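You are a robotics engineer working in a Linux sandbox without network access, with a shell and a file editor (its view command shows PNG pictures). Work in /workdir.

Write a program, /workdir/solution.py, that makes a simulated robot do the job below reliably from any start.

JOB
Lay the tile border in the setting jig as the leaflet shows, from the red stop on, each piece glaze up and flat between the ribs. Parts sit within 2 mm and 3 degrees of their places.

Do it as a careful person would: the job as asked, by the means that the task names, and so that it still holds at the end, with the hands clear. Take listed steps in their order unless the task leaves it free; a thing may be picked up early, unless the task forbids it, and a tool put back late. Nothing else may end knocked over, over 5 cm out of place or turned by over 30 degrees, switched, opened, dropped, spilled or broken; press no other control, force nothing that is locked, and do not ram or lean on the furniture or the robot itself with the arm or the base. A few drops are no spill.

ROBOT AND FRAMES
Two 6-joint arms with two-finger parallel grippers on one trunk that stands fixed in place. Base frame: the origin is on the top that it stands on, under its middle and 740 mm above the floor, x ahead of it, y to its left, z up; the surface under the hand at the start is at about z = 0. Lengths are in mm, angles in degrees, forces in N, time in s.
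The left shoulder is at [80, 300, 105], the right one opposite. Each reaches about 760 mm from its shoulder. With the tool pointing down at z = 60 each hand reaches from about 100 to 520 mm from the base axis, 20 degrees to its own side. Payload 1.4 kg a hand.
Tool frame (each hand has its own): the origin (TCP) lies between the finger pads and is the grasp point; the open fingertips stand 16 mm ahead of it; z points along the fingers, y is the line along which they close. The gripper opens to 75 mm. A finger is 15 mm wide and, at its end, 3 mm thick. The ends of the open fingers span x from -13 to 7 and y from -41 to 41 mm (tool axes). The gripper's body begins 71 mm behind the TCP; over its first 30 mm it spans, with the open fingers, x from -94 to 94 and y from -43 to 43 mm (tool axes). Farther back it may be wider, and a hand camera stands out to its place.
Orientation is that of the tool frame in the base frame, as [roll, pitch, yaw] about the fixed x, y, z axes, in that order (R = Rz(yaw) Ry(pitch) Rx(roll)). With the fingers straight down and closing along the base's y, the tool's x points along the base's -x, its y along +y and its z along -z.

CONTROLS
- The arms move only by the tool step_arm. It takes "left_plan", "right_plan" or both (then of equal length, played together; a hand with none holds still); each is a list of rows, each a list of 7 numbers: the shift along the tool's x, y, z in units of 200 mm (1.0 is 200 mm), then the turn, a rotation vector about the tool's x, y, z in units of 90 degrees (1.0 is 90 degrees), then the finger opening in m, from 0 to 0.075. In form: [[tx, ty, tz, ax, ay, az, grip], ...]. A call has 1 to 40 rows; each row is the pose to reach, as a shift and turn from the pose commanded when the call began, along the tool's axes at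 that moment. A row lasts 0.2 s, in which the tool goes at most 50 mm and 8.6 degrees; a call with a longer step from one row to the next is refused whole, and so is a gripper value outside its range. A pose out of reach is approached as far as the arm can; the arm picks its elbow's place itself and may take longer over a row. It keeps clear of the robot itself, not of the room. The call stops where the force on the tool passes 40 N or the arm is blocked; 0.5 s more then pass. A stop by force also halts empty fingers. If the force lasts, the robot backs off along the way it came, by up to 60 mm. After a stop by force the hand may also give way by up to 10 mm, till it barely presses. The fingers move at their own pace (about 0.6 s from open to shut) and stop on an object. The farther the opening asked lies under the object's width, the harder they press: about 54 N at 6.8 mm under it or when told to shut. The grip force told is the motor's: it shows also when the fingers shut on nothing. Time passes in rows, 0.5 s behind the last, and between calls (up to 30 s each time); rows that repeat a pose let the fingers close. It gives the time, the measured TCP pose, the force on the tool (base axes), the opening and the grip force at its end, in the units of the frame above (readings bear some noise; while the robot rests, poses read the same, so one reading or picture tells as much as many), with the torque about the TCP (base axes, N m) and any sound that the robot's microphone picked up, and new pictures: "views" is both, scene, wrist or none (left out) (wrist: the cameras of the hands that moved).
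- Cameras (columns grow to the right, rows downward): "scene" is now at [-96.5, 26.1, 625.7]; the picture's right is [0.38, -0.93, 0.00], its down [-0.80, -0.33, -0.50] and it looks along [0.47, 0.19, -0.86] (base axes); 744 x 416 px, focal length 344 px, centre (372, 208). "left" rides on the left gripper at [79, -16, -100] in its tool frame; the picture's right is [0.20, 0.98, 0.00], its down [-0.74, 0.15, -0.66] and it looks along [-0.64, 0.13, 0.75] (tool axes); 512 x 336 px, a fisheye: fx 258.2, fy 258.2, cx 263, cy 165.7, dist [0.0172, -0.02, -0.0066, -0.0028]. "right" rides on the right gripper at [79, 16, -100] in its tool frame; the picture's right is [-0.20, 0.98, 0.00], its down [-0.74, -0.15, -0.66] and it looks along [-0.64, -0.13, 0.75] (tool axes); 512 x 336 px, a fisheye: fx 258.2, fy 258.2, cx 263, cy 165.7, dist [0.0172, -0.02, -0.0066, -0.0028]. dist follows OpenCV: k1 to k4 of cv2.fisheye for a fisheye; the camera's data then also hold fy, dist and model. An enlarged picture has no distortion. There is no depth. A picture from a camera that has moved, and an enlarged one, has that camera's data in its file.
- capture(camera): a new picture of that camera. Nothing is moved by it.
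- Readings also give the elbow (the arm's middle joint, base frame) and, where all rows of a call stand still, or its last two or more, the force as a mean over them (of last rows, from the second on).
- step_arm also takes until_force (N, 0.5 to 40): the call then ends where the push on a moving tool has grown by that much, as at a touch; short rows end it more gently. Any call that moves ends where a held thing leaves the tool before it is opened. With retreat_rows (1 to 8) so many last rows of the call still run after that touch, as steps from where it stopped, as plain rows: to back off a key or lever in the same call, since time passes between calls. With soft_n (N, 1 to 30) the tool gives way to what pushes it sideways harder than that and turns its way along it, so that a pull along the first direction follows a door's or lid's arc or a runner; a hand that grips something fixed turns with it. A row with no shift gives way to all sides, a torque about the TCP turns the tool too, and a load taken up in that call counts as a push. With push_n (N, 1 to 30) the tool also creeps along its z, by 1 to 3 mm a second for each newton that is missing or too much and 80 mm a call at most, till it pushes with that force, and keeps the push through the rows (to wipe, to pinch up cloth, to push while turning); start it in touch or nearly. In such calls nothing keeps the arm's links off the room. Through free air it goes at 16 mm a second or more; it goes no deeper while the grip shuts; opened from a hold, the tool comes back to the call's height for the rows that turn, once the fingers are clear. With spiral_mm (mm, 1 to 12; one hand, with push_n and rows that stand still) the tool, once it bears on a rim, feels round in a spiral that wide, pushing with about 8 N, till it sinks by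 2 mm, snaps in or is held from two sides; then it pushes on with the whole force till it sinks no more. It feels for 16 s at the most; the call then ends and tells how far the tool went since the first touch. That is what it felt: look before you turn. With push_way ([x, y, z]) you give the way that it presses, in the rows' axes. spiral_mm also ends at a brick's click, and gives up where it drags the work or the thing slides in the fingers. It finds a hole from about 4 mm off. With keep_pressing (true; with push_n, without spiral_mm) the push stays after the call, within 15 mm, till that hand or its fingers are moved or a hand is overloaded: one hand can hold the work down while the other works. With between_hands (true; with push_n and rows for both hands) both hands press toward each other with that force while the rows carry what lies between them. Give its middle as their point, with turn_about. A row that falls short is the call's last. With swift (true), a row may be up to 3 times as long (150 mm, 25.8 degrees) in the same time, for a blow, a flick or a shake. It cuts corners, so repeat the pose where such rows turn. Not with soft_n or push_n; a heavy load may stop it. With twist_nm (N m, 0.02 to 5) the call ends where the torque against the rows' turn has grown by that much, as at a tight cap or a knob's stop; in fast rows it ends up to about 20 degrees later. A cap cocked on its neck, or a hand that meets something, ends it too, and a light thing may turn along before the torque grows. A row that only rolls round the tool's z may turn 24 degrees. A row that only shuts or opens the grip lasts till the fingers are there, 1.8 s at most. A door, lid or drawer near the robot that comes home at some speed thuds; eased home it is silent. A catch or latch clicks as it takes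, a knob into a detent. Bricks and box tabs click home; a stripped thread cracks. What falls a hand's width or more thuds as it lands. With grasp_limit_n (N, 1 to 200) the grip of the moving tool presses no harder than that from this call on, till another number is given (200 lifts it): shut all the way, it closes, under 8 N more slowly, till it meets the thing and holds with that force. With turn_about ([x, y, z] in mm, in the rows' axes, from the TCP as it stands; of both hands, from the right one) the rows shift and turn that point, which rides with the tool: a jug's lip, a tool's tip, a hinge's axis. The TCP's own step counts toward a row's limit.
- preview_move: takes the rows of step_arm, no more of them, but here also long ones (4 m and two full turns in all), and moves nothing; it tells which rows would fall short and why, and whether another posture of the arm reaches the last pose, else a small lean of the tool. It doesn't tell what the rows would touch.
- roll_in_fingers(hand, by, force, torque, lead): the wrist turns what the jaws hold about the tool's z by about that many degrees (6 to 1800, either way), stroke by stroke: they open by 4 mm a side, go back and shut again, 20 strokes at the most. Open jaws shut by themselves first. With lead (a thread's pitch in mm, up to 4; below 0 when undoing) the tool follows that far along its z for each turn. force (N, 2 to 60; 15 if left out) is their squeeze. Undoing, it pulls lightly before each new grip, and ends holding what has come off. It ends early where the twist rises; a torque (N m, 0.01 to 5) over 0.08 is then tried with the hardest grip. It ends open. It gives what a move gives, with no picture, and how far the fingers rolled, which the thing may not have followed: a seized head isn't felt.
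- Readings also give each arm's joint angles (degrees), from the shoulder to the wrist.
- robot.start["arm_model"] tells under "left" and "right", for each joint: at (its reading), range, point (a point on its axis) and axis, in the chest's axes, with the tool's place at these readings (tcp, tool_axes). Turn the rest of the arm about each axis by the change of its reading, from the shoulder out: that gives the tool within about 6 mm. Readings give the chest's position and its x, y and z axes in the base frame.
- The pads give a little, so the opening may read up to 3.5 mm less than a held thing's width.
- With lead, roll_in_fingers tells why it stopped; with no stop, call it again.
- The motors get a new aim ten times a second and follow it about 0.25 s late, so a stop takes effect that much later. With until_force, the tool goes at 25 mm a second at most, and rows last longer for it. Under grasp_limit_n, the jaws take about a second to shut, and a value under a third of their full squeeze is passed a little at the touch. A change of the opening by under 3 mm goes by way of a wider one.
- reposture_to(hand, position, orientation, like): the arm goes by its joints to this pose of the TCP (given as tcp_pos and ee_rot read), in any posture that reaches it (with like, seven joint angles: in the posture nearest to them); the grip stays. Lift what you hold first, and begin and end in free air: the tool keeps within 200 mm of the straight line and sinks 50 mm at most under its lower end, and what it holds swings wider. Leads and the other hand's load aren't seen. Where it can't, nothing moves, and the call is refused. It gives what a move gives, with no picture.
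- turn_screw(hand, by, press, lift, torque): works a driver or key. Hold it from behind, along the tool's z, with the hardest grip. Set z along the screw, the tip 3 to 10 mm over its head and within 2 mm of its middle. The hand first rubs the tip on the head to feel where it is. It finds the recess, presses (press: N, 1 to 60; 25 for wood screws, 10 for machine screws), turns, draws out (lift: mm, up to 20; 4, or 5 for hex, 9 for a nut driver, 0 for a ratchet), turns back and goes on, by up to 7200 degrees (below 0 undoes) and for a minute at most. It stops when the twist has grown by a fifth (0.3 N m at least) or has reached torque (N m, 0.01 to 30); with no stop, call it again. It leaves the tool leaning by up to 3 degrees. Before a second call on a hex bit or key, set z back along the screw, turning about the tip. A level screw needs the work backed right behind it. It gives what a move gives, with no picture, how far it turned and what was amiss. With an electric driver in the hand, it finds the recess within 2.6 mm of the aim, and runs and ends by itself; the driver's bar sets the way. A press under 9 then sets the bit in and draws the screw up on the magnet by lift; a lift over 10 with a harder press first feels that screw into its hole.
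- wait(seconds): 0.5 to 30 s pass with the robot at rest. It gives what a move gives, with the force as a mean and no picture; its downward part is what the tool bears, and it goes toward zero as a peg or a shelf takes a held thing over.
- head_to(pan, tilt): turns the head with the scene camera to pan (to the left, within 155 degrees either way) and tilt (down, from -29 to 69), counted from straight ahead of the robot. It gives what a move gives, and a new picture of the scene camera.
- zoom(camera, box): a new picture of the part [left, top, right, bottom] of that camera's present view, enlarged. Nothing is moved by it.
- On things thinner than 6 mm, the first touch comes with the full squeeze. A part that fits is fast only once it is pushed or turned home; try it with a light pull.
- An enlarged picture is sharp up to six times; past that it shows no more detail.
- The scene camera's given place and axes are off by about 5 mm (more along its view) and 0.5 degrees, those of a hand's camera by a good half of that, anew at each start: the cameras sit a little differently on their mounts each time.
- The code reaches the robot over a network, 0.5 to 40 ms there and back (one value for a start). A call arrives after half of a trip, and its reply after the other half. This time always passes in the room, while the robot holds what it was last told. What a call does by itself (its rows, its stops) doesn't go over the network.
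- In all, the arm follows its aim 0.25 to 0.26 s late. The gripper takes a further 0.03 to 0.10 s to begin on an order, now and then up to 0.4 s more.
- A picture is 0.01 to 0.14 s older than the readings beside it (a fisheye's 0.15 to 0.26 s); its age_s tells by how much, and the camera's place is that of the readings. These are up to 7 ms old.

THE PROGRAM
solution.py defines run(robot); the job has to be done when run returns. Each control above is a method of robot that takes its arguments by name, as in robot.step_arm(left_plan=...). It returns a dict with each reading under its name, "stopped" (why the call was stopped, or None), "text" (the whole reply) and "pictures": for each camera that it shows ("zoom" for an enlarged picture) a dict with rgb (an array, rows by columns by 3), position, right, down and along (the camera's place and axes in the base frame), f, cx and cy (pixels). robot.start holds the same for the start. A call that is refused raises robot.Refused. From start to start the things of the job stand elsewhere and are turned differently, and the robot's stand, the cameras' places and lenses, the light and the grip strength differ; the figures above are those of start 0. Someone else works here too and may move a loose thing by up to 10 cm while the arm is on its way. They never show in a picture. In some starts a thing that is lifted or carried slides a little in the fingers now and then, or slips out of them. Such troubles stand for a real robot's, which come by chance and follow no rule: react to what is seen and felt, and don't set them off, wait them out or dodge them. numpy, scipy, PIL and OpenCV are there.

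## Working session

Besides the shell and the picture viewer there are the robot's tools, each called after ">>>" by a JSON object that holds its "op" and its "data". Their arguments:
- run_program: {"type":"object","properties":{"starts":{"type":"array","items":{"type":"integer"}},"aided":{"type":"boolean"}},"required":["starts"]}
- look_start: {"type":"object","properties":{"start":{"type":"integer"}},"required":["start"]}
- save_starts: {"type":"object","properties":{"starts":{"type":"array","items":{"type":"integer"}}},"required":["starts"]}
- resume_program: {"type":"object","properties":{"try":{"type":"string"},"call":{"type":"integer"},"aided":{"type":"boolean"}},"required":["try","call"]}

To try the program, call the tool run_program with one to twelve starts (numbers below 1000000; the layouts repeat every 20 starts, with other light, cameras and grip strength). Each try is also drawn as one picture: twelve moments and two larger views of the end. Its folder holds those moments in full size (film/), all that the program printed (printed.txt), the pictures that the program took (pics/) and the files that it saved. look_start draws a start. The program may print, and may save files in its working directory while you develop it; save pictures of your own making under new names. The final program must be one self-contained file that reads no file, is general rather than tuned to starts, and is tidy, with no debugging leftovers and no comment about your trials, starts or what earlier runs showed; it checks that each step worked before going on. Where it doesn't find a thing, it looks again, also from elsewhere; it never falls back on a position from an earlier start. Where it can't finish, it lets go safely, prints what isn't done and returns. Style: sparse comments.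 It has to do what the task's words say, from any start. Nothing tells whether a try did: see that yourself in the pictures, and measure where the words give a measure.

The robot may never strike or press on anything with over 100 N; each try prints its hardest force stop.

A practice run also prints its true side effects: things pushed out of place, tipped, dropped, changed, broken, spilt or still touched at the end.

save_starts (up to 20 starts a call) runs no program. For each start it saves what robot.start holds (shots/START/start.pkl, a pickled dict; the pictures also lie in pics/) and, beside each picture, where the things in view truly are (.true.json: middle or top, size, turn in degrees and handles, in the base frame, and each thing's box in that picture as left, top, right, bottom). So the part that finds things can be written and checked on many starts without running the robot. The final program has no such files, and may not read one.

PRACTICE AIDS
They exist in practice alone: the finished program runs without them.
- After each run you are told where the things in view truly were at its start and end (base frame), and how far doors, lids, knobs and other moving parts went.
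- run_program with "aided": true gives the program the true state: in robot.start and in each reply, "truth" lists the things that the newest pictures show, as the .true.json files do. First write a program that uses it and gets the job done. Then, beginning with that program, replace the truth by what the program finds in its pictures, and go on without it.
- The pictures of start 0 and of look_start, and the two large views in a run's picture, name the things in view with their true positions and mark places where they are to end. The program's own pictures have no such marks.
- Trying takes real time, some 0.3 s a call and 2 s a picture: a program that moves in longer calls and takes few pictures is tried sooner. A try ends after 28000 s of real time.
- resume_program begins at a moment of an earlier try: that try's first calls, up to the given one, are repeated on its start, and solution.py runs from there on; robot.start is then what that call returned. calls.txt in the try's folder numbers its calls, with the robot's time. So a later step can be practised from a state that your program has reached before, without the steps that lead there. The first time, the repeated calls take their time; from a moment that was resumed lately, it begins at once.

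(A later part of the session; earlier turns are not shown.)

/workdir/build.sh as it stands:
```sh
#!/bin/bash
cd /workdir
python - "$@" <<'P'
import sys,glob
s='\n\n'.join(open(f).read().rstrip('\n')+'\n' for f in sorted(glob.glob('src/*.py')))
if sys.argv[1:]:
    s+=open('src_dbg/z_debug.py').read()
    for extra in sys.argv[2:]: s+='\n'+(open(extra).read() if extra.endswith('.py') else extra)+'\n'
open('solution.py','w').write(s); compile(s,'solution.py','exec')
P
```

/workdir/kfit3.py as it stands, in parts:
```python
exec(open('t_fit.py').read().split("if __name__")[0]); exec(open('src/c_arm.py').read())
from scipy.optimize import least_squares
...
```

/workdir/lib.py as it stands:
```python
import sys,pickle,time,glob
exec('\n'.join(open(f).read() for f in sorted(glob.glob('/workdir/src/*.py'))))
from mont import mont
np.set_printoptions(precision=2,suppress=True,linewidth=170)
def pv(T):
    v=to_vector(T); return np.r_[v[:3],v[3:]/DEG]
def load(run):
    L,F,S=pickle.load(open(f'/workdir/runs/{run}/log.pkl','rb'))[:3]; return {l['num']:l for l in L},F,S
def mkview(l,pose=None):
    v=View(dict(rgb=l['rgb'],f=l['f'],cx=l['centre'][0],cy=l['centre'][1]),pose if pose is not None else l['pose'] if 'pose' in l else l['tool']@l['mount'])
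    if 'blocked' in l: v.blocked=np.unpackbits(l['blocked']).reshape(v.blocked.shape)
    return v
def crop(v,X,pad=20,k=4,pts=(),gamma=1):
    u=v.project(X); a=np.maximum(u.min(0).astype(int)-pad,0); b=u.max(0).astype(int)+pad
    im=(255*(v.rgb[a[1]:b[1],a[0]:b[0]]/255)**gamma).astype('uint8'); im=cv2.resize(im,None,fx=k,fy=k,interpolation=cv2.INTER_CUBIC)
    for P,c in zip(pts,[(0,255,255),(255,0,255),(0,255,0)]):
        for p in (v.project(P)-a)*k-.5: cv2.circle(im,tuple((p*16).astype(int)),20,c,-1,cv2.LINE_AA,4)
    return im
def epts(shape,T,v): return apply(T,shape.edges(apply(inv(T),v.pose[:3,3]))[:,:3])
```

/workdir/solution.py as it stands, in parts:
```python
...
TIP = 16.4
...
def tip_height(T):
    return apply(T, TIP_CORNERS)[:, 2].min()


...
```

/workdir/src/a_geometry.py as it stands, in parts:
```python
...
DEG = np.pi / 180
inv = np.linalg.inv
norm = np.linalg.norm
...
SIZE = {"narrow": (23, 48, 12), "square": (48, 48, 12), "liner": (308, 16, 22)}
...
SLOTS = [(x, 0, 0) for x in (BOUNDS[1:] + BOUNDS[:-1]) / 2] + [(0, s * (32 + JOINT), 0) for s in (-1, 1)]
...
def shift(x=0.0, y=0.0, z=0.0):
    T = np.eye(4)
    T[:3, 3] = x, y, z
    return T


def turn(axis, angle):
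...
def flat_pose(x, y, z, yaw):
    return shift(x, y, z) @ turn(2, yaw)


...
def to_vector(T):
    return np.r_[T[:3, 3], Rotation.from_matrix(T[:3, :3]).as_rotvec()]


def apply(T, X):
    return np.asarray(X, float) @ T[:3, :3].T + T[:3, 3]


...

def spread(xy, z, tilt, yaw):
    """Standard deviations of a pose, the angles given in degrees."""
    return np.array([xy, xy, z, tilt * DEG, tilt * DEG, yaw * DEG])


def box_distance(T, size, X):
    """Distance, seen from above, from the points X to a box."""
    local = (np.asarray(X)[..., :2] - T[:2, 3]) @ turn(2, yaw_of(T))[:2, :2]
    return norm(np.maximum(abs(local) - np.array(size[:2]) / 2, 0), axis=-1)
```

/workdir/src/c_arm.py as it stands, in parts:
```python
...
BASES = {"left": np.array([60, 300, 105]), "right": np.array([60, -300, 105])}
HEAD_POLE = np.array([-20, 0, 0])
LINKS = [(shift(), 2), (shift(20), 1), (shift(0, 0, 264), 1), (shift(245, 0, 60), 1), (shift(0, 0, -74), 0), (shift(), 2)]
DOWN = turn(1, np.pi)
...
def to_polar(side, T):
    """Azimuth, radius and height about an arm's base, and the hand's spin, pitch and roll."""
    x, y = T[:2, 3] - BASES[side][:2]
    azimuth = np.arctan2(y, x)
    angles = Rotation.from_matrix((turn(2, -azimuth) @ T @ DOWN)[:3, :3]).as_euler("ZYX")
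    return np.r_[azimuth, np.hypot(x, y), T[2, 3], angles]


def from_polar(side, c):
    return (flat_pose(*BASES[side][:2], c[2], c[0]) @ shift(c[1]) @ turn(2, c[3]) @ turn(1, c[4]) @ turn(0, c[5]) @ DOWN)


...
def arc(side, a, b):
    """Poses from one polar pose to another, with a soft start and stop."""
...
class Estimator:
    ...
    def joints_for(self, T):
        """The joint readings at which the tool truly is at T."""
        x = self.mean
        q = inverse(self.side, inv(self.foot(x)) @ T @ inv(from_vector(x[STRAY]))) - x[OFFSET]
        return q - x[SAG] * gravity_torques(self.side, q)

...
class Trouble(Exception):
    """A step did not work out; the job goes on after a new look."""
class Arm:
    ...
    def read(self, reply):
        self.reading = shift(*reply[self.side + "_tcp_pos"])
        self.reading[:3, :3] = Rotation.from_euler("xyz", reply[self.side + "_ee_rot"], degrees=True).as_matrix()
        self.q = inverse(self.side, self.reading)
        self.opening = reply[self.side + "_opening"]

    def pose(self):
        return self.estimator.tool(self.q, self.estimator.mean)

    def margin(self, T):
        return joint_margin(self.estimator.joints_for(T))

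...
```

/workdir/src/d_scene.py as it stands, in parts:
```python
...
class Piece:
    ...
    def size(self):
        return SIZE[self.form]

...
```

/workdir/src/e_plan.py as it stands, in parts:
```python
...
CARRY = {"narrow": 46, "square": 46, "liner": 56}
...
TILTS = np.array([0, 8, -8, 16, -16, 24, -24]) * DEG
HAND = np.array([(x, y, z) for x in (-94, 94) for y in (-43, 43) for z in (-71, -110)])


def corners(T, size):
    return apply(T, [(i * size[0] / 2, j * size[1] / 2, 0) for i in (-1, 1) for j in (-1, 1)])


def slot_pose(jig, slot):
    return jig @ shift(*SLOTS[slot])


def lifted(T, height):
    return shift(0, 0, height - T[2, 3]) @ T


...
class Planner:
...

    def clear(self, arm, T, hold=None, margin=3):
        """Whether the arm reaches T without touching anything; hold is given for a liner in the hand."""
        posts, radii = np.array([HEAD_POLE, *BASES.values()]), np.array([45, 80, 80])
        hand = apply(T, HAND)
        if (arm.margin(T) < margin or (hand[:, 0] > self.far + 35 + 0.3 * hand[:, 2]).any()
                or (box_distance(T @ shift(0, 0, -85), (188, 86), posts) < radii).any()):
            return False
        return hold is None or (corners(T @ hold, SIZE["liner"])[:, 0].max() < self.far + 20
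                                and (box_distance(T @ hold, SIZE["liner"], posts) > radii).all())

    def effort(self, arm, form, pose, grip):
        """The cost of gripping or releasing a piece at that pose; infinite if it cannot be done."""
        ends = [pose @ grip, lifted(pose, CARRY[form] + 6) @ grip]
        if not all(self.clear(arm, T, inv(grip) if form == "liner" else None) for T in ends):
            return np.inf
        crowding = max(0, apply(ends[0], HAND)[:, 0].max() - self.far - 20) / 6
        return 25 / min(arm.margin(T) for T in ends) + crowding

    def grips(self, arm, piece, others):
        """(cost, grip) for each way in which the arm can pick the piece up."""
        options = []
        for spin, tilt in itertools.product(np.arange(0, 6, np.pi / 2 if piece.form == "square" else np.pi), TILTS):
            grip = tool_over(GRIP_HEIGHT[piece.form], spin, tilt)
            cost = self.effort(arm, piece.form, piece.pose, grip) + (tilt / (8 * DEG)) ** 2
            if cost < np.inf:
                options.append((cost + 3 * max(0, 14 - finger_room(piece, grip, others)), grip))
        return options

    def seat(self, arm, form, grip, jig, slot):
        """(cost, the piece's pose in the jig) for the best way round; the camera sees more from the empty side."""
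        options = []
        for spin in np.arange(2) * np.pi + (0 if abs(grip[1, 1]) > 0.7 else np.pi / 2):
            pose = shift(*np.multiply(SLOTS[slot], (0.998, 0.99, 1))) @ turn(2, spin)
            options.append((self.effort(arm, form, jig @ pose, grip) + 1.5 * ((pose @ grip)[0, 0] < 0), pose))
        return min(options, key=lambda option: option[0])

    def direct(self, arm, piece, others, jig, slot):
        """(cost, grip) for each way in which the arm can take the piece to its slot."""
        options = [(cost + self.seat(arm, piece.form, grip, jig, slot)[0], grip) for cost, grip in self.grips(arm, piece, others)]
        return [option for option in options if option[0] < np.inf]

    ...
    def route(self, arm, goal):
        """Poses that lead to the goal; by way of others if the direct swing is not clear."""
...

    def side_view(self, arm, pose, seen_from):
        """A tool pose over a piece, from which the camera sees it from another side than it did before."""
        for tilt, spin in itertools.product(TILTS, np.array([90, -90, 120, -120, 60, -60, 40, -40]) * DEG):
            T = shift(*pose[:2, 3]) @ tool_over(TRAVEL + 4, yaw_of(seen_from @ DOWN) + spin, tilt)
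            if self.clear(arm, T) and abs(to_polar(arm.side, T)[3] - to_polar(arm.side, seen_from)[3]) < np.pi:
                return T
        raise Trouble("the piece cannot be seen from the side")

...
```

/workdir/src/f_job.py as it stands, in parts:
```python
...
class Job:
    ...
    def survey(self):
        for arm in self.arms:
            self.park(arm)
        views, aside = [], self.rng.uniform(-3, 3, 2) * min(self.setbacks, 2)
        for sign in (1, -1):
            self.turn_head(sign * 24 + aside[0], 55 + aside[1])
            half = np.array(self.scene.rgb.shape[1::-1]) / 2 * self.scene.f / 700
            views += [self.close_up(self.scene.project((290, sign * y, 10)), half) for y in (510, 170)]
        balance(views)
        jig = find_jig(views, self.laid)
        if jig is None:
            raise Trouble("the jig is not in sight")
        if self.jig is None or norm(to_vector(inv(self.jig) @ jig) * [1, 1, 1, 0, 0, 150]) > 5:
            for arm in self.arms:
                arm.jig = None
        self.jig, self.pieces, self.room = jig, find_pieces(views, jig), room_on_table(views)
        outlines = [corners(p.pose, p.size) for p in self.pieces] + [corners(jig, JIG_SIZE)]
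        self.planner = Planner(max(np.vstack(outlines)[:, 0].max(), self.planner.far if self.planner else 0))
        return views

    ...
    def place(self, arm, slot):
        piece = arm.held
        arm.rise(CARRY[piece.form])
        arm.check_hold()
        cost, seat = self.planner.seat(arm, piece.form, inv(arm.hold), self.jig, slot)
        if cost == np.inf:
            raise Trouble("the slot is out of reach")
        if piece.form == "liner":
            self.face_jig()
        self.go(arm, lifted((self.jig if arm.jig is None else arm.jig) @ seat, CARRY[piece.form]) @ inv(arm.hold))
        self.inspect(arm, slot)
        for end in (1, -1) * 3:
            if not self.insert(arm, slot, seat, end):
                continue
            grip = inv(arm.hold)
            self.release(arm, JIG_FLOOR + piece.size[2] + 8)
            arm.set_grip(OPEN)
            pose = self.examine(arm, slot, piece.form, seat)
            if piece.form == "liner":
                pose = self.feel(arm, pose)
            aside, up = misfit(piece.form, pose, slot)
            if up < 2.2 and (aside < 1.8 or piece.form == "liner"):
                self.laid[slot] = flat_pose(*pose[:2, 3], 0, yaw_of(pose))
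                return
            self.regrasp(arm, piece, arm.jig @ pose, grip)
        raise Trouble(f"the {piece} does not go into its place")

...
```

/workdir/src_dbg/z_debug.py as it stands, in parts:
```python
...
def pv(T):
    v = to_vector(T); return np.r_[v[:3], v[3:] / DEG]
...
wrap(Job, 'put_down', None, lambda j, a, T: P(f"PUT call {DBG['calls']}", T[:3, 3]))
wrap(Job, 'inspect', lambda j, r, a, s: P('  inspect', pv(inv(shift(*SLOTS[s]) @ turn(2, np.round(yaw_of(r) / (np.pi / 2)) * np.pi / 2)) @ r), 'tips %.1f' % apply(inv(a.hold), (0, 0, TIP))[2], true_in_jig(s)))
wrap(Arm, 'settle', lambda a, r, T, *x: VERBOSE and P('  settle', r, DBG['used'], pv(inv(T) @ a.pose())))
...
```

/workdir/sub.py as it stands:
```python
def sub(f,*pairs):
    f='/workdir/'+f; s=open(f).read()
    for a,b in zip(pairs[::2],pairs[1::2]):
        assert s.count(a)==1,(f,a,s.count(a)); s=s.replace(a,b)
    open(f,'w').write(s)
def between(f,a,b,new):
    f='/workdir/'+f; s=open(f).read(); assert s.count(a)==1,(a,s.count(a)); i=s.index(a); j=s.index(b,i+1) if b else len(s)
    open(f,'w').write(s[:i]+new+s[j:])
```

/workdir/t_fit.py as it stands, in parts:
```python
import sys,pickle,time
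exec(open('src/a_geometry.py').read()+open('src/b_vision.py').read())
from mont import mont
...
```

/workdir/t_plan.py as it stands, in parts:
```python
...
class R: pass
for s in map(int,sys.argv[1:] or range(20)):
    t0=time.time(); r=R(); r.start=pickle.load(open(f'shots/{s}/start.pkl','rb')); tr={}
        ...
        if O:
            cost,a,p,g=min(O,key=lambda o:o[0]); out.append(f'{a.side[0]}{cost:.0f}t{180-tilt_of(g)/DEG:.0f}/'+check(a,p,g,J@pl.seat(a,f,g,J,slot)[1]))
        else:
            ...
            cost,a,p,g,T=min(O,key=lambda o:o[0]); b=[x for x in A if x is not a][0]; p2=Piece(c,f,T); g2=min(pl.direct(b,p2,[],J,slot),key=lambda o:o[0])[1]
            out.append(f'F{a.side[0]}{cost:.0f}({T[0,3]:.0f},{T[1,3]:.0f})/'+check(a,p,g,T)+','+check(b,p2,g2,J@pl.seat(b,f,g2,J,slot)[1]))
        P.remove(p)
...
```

```bash
cd /workdir && grep -E "survey|calibrated" runs/017_start0/dbg.txt | cut -c1-200; sed -n 448,456p runs/017_start0/dbg.txt | cut -c1-200; cat > /tmp/t2.py <<'E'
exec(open('/workdir/t_plan.py').read().split("    out=[]")[0].replace("map(int,sys.argv[1:] or range(20))","[0]"))
a=A[0]; p=[p for p in P if p.form=='liner' and p.pose[1,3]<-150][0]; print(far,pv(p.pose),pv(J))
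cost,g=min(pl.direct(a,p,P,J,9),key=lambda o:o[0])
T0=lifted(p.pose,56)@g; G=lifted(J@pl.seat(a,'liner',g,J,9)[1],56)@g
print(to_polar('left',T0)/[DEG,1,1,DEG,DEG,DEG],to_polar('left',G)/[DEG,1,1,DEG,DEG,DEG])
a.q=a.estimator.joints_for(T0); a.held,a.hold=p,inv(g)
for k in range(6):
    t=time.time()
    try: R=pl.route(a,G); print(len(R),time.time()-t)
    except Trouble: print('no',time.time()-t)
for T in R[::4]: print(to_polar('left',T)/[DEG,1,1,DEG,DEG,DEG],pv(T@a.hold)[[0,1,5]],'%.0f'%a.margin(T))
E
python /tmp/t2.py
```

```text
[20] survey jig [266.64 212.37] -90 far 422 black liner 267,-181,4; black liner 268,-127,4; white narrow 236,-54,4; white square 170,-50,4; white square 266,621,4; grey square 362,631,4; green square 
[85] calibrated left mount [ 1.64 -1.17 -6.35] offs [-0.05  0.32 -0.17 -1.4   0.79  1.36] jig [274.22 210.5   22.  ]
[134] calibrated right mount [-2.13  2.1   6.38] offs [ 0.39  0.05  0.4   1.25 -2.14  0.6 ] jig [264.86 208.48  22.01]
[807] survey jig [266.77 212.5 ] -90 far 422 black liner 267,-181,4; black liner 268,-129,4; white narrow 236,-54,4; grey square 362,630,4
[1020] survey jig [266.92 212.9 ] -90 far 422 black liner 267,-182,4; white narrow 236,-54,4; grey square 362,631,4
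[1106] survey jig [266.81 212.83] -90 far 422 black liner 267,-183,4; white narrow 236,-54,4; grey square 362,632,4
[951] PICK call 583 left black liner [ 266.92 -180.78    4.  ] spin 0 tilt 24
[963]    fit#104 liner sup 0.91/82 [-0.    3.5   0.08 -0.   -0.08 -0.22]
[966]   settle True 2 [-0.15 -0.62 -0.38 -0.13  0.01 -0.19]
[968]   touch 3.3 1
[968]    fit#105 liner sup 0.60/55 [ 0.   -0.57 -0.03  0.    0.03  0.18]
[974]   settle True 4 [ 0.52  0.54 -1.33 -0.15 -0.01 -0.01]
[976] grasped 15.7 hold [-0.8   0.    1.96  0.    0.01  0.  ]
[979] TROUBLE there is no clear way for the hand call 598 pic 105
[979] PUT call 598 [ 266.78 -183.39    6.81]
423.1161643055825 [ 268. -185.    4.    0.    0.   -1.] [270. 210.  22.   0.   0. -90.]
[ -67.68  524.11   81.39 -113.32   24.      0.  ] [-18.3  258.1   81.39 108.3   24.     0.  ]
55 1.9291059970855713
65 4.940144062042236
55 1.534043550491333
58 2.1265170574188232
55 1.5856430530548096
59 2.657754898071289
[ -67.31  517.64   81.39 -112.92   24.     -0.01] [ 268.61 -177.62   -0.23] 12
[ -61.45  414.57   81.39 -106.53   24.     -0.01] [266.9  -62.29  12.02] 23
[ -56.99  336.24   81.39 -101.67   24.     -0.01] [251.51  21.3   21.34] 25
[-55.93 324.25  81.39 -91.46  24.    -0.01] [249.18  36.23  32.61] 19
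[-53.49 296.62  81.39 -67.94  24.    -0.01] [241.15  69.23  58.57] 10
[-50.77 265.87  81.39 -41.76  24.    -0.01] [228.53 103.    87.48] 4
[-48.88 244.5   81.39 -23.56  24.    -0.  ] [218.08 124.34 107.56] 2
[-48.25 241.43  81.39 -19.34  24.    -0.  ] [217.33 128.14 112.41] 2
[-45.8  242.8   81.39  -8.87  24.    -0.  ] [224.09 133.24 125.33] 1
[-41.57 245.15  81.39   9.15  24.    -0.  ] [235.85 142.14 147.59] 1
[-36.27 248.1   81.39  31.72  24.    -0.  ] [251.09 153.93 175.45] 3
[-30.62 251.24  81.39  55.8   24.    -0.  ] [ 268.1   168.21 -154.82] 8
[-25.33 254.19  81.39  78.36  24.    -0.  ] [ 284.37  184.11 -126.97] 16
[-21.1  256.54  81.39  96.39  24.    -0.  ] [ 297.08  199.   -104.71] 23
[-18.64 257.91  81.39 106.85  24.    -0.  ] [304.1  208.61 -91.79] 27
```

```bash
cd /workdir && cat > /tmp/e2.py <<'E'
exec(open('/workdir/sub.py').read())
between('src/e_plan.py','    def clear(self','    def grips(','''    def clear(self, arm, T, hold=None, margin=3):
        """Whether the arm reaches T without touching anything; hold is given for a liner in the hand."""
        hand = apply(T, HAND)
        if arm.margin(T) < margin or (hand[:, 0] > self.far + 35 + 0.3 * hand[:, 2]).any() or post_gap(T) < -20:
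            return False
        return hold is None or (corners(T @ hold, SIZE["liner"])[:, 0].max() < self.far + 20
                                and (box_distance(T @ hold, SIZE["liner"], POSTS) > POST_RADII).all())

    def effort(self, arm, form, pose, grip):
        """The cost of gripping or releasing a piece at that pose; infinite if it cannot be done."""
        ends = [pose @ grip, lifted(pose, CARRY[form] + 6) @ grip]
        if not all(self.clear(arm, T, inv(grip) if form == "liner" else None) for T in ends):
            return np.inf
        crowding = max(0, apply(ends[0], HAND)[:, 0].max() - self.far - 20) / 6 + max(0, -post_gap(ends[0])) / 3
        return 25 / min(arm.margin(T) for T in ends) + crowding

''')
between('src/e_plan.py','    def seat(self','    def side_view(','''    def seat(self, arm, form, grip, start, jig, slot):
        """(cost, the piece's pose in the jig) for the best way round, coming from the tool pose start. The camera sees
        more from the empty side."""
        options = []
        for spin in np.arange(2) * np.pi + (0 if abs(grip[1, 1]) > 0.7 else np.pi / 2):
            pose = shift(*np.multiply(SLOTS[slot], (0.998, 0.99, 1))) @ turn(2, spin)
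            swing = abs(to_polar(arm.side, jig @ pose @ grip) - to_polar(arm.side, start))[3]
            extra = swing if form == "liner" else 1.5 * ((pose @ grip)[0, 0] < 0)
            options.append((self.effort(arm, form, jig @ pose, grip) + extra, pose))
        return min(options, key=lambda option: option[0])

    def direct(self, arm, piece, others, jig, slot):
        """(cost, grip) for each way in which the arm can take the piece to its slot."""
        options = [(cost + self.seat(arm, piece.form, grip, piece.pose @ grip, jig, slot)[0], grip)
                   for cost, grip in self.grips(arm, piece, others)]
        return [option for option in options if option[0] < np.inf]

    def relay(self, giver, taker, piece, others, room, jig, slot):
        """(cost, grip, pose) for ways to set the piece down on the bare table where the taker can go on with it."""
        grips, options = self.grips(giver, piece, others), []
        if not grips or not self.grips(taker, Piece(piece.colour, piece.form, jig @ shift(*SLOTS[slot])), []):
            return []
        axis = np.linspace(-0.5, 0.5, 15)[:, None] * [piece.size[0], 0, 0]
        spots = [flat_pose(x, y, 0, yaw * DEG) for x in range(50, 400, 15) for y in range(-300, 301, 20)
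                 for yaw in range(0, 360, 20)]
        spots.sort(key=lambda T: max(norm(T[:2, 3] - base[:2]) for base in BASES.values()) + self.rng.uniform(0, 60))
        for pose in [T for T in spots if room(apply(T, axis)).min() > piece.size[1] / 2 + 20][:800]:
            cost, grip = min(((c + self.effort(giver, piece.form, pose, g), g) for c, g in grips), key=lambda o: o[0])
            onward = cost < np.inf and self.direct(taker, Piece(piece.colour, piece.form, pose), [], jig, slot)
            if onward:
                options.append((cost + min(c for c, _ in onward), grip, pose))
            if len(options) == 25:
                break
        return options

    def route(self, arm, goal):
        """Poses that lead to the goal; by way of others if the direct swing is not clear."""
        hold = arm.hold if arm.held and arm.held.form == "liner" else None
        start = arm.pose()
        a, b = to_polar(arm.side, start), to_polar(arm.side, goal)

        def passable(T):
            return self.clear(arm, T, hold, 0.5) or min(pose_distance(T, end) for end in (start, goal)) < 12

        def length(vias):
            return sum(norm((d - c) * [300, 1, 1, 100, 0, 0]) + 40 for c, d in zip([a] + vias, vias + [b]))

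        for count in (0, 400, 1500):
            detours = [[]]
            for _ in range(count):
                detours.append([a + (b - a) * s for s in np.sort(self.rng.uniform(0, 1, self.rng.integers(1, 4)))])
                for via in detours[-1]:
                    via[[0, 3]] += self.rng.normal(size=2) * [0.3, 0.5]
                    via[1] = self.rng.uniform(190, 400)
            for vias in sorted(detours, key=length):
                if all(passable(from_polar(arm.side, via)) for via in vias):
                    poses = [T for c, d in zip([a] + vias, vias + [b]) for T in arc(arm.side, c, d)]
                    if all(map(passable, poses)):
                        return poses
        raise Trouble("there is no clear way for the hand")

''')
sub('src/e_plan.py','''def slot_pose(jig, slot):
    return jig @ shift(*SLOTS[slot])
''','''def post_gap(T):
    """The room between the hand's body and the robot's posts, beyond what is comfortable."""
    return (box_distance(T @ shift(0, 0, -85), (188, 86), POSTS) - POST_RADII).min()
''','''for z in (-71, -110)])
''','''for z in (-71, -110)])
POSTS, POST_RADII = np.array([(-20, 0, 0), *BASES.values()]), np.array([50, 80, 80])
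''')
sub('src/c_arm.py','HEAD_POLE = np.array([-20, 0, 0])\n','')
sub('src/a_geometry.py','def spread(','''def pose_distance(A, B):
    return norm(to_vector(inv(A) @ B) * np.repeat([1, 150], 3))


def spread(''')
sub('src/f_job.py','norm(to_vector(inv(self.jig) @ jig) * [1, 1, 1, 0, 0, 150]) > 5','pose_distance(self.jig, jig) > 5',
'inv(arm.hold), self.jig, slot)','inv(arm.hold), arm.pose(), self.jig, slot)')
sub('t_plan.py','pl.seat(a,f,g,J,slot)','pl.seat(a,f,g,p.pose@g,J,slot)','pl.seat(b,f,g2,J,slot)','pl.seat(b,f,g2,T@g2,J,slot)')
E
python /tmp/e2.py && python t_plan.py 2>&1 | cut -c1-250
```

```text
Still running in the background as job /tmp/bash_jobs.1000/9fe80896c08c (pid 3882).
```

```bash
sleep 20; cat /tmp/bash_jobs.1000/9fe80896c08c/stdout; ps aux | grep t_plan | head -3
```

```text
agent     3909  0.0  0.0   4320  2660 ?        S    03:15   0:00 grep t_plan
```

```bash
sleep 120; cat /tmp/bash_jobs.1000/9fe80896c08c/stdout; cd /workdir; timeout 200 python -m cProfile -s cumtime t_plan.py 3 | head -30 | cut -c1-160
```

```text
0 3s [6, 6] l2t0/14 l2t0/16 l3t0/14 l2t0/20 l8t16/12 l4t0/18 l5t8/8 l4t0/42 l6t8/19 l15t24/20
1 20s [6, 6] l4t0/20 r4t0/9 l5t0/25 l4t0/21 r15t24/21 l5t8/19 l12t24/16 l8t16/18 r8t16/10 Fr6(95,0)/23,14
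2 2s [6, 6] l2t0/50 l3t0/31 l5t8/55 l4t0/20 r9t16/10 l5t8/25 l8t16/23 l10t8/23 r6t16/12 r11t24/17
3 69s [6, 6] l2t0/10 l4t8/15 l4t8/12 l3t0/12 Fr8(95,0)/19,14 l5t8/10 r6t16/7 l5t8/35 Fr5(125,0)/14,11 Fr6(125,0)/12,15
4 18s [6, 6] l2t0/8 l3t0/51 l3t0/13 l2t0/13 l9t16/12 l4t0/23 l5t8/8 l4t0/25 l7t8/18 Fr6(110,0)/12,14
5 19s [6, 6] l2t0/47 l3t0/27 l3t8/30 l2t0/46 l13t24/27 l5t8/19 l6t8/27 l5t8/17 l10t16/13 Fr6(80,0)/19,25
6 1s [6, 6] r10t16/21 r4t8/16 r3t8/8 r3t8/21 r6t16/15 r11t24/22 r3t0/14 r5t0/40 r5t8/14 r6t8/14
7 15s [6, 6] l2t0/9 l3t0/19 l4t8/13 l2t0/14 l9t16/11 l4t0/50 l6t8/8 l4t0/26 l9t8/18 Fr6(110,0)/18,14
8 60s [6, 6] l4t8/34 l3t8/22 l4t8/33 l3t0/20 Fr8(125,0)/43,14 l4t8/16 l7t8/18 l2t0/34 Fr6(125,0)/15,16 Fr6(155,20)/13,11
9 43s [6, 6] l3t0/49 l5t8/25 l5t0/20 l4t0/15 Fr11(125,0)/42,18 l6t8/19 l8t16/23 l11t16/19 Fr7(80,20)/25,18 Fr6(95,0)/25,18
10 46s [6, 6] l3t0/41 l3t8/39 l4t0/40 l2t0/24 Fr10(95,0)/19,16 l4t8/16 l14t24/33 l3t0/16 Fr6(140,0)/13,15 Fr6(125,0)/13,13
11 48s [6, 6] l2t0/8 l2t0/13 l3t0/10 l3t0/20 Fr8(140,0)/50,15 l6t8/10 r6t16/8 l5t8/19 Fr5(125,0)/15,11 Fr6(125,0)/14,15
12 42s [6, 6] l11t16/21 l5t8/17 l3t8/19 l3t0/11 Fr6(140,0)/50,12 l4t8/15 l12t24/16 l2t0/18 Fr6(140,-20)/21,14 Fr6(80,20)/20,14
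13 2s [6, 6] l2t0/8 l2t0/21 l3t0/12 l2t0/13 l8t16/12 l4t0/24 l5t8/8 l4t0/26 l6t8/19 l15t24/20
14 60s [6, 6] l2t0/45 l3t0/26 l3t0/44 l4t0/17 Fr9(140,0)/49,14 l5t0/43 l9t16/25 l6t8/18 Fr7(80,20)/23,20 Fr6(95,0)/23,20
15 59s [6, 6] l2t0/13 l2t0/14 l3t0/36 l3t0/17 Fr7(140,0)/49,15 l6t8/13 r6t16/7 l5t8/21 Fr5(125,0)/15,11 Fr6(125,0)/13,15
16 16s [6, 6] l2t0/8 l3t0/20 l3t0/11 l2t0/12 l13t24/12 l4t0/24 l6t8/8 l4t0/45 l11t8/19 Fr6(110,0)/13,14
17 17s [6, 6] l12t8/18 l5t0/23 l4t0/17 l4t0/15 l12t24/18 l4t0/13 l6t0/28 l8t16/22 l13t8/36 Fr5(80,0)/20,16
18 64s [6, 6] l2t0/21 l3t0/14 l4t8/20 l3t0/17 Fr8(140,0)/50,15 l5t8/10 r6t16/7 l5t8/21 Fr5(125,0)/15,11 Fr6(125,0)/13,15
19 2s [6, 6] r3t0/17 r3t0/36 l4t0/15 l4t0/22 r8t16/20 l4t8/20 l5t8/22 l9t16/18 r5t8/12 r12t8/41
3 68s [6, 6] l2t0/10 l4t8/15 l4t8/12 l3t0/12 Fr8(95,0)/19,14 l5t8/10 r6t16/7 l5t8/35 Fr5(125,0)/14,11 Fr6(125,0)/12,15
         25832189 function calls (25808579 primitive calls) in 75.373 seconds

   Ordered by: cumulative time

   ncalls  tottime  percall  cumtime  percall filename:lineno(function)
    408/1    0.073    0.000   75.384   75.384 {built-in method builtins.exec}
        1    0.027    0.027   75.384   75.384 t_plan.py:1(<module>)
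        8    0.326    0.041   65.530    8.191 <string>:989(relay)
    53568    1.585    0.000   54.128    0.001 t_plan.py:12(<lambda>)
   980023   21.341    0.000   51.754    0.000 <string>:87(box_distance)
  1228345    7.688    0.000   13.994    0.000 <string>:43(turn)
  1105360    7.146    0.000   13.048    0.000 _linalg.py:2623(norm)
    22790    0.431    0.000   11.121    0.000 <string>:474(joints_for)
    21558    0.040    0.000   10.987    0.001 <string>:554(margin)
    16304    0.170    0.000    9.655    0.001 <string>:946(clear)
     4763    0.077    0.000    8.446    0.002 <string>:954(effort)
      133    0.008    0.000    8.407    0.063 <string>:983(direct)
  1444656    5.246    0.000    7.314    0.000 _twodim_base_impl.py:176(eye)
        2    0.408    0.204    5.971    2.986 <string>:1051(viewpoints)
     4827    0.012    0.000    5.412    0.001 {built-in method builtins.all}
    12337    0.027    0.000    5.265    0.000 <string>:957(<genexpr>)
  1178418    5.220    0.000    5.220    0.000 {method 'reduce' of 'numpy.ufunc' objects}
      832    0.081    0.000    5.064    0.006 <string>:972(seat)
    22803    0.974    0.000    4.237    0.000 <string>:394(gravity_torques)
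44114/37056    0.041    0.000    3.769    0.000 {built-in method builtins.min}
      145    0.022    0.000    3.659    0.025 <string>:962(grips)
   980915    3.448    0.000    3.448    0.000 <string>:70(yaw_of)
       58    0.007    0.000    2.992    0.052 __init__.py:1(<module>)
    22792    1.355    0.000    2.819    0.000 <string>:370(inverse)
```

```bash
cd /workdir && cat > /tmp/e3.py <<'E'
exec(open('/workdir/sub.py').read())
sub('src/e_plan.py','''        for pose in [T for T in spots if room(apply(T, axis)).min() > piece.size[1] / 2 + 20][:800]:''',
'''        for pose in itertools.islice((T for T in spots if room(apply(T, axis)).min() > piece.size[1] / 2 + 20), 800):''')
sub('src_dbg/z_debug.py',"'tips %.1f' % apply(inv(a.hold), (0, 0, TIP))[2]","'tips %.1f' % tip_height(inv(a.hold)), 'SLID' * int(pose_distance(a.first_hold, a.hold) > 6), pv(inv(a.first_hold) @ a.hold).round(1)")
E
python /tmp/e3.py && ./build.sh dbg && python -m pyflakes solution.py 2>&1 | head
```

```text
python3.13: No module named pyflakes
```

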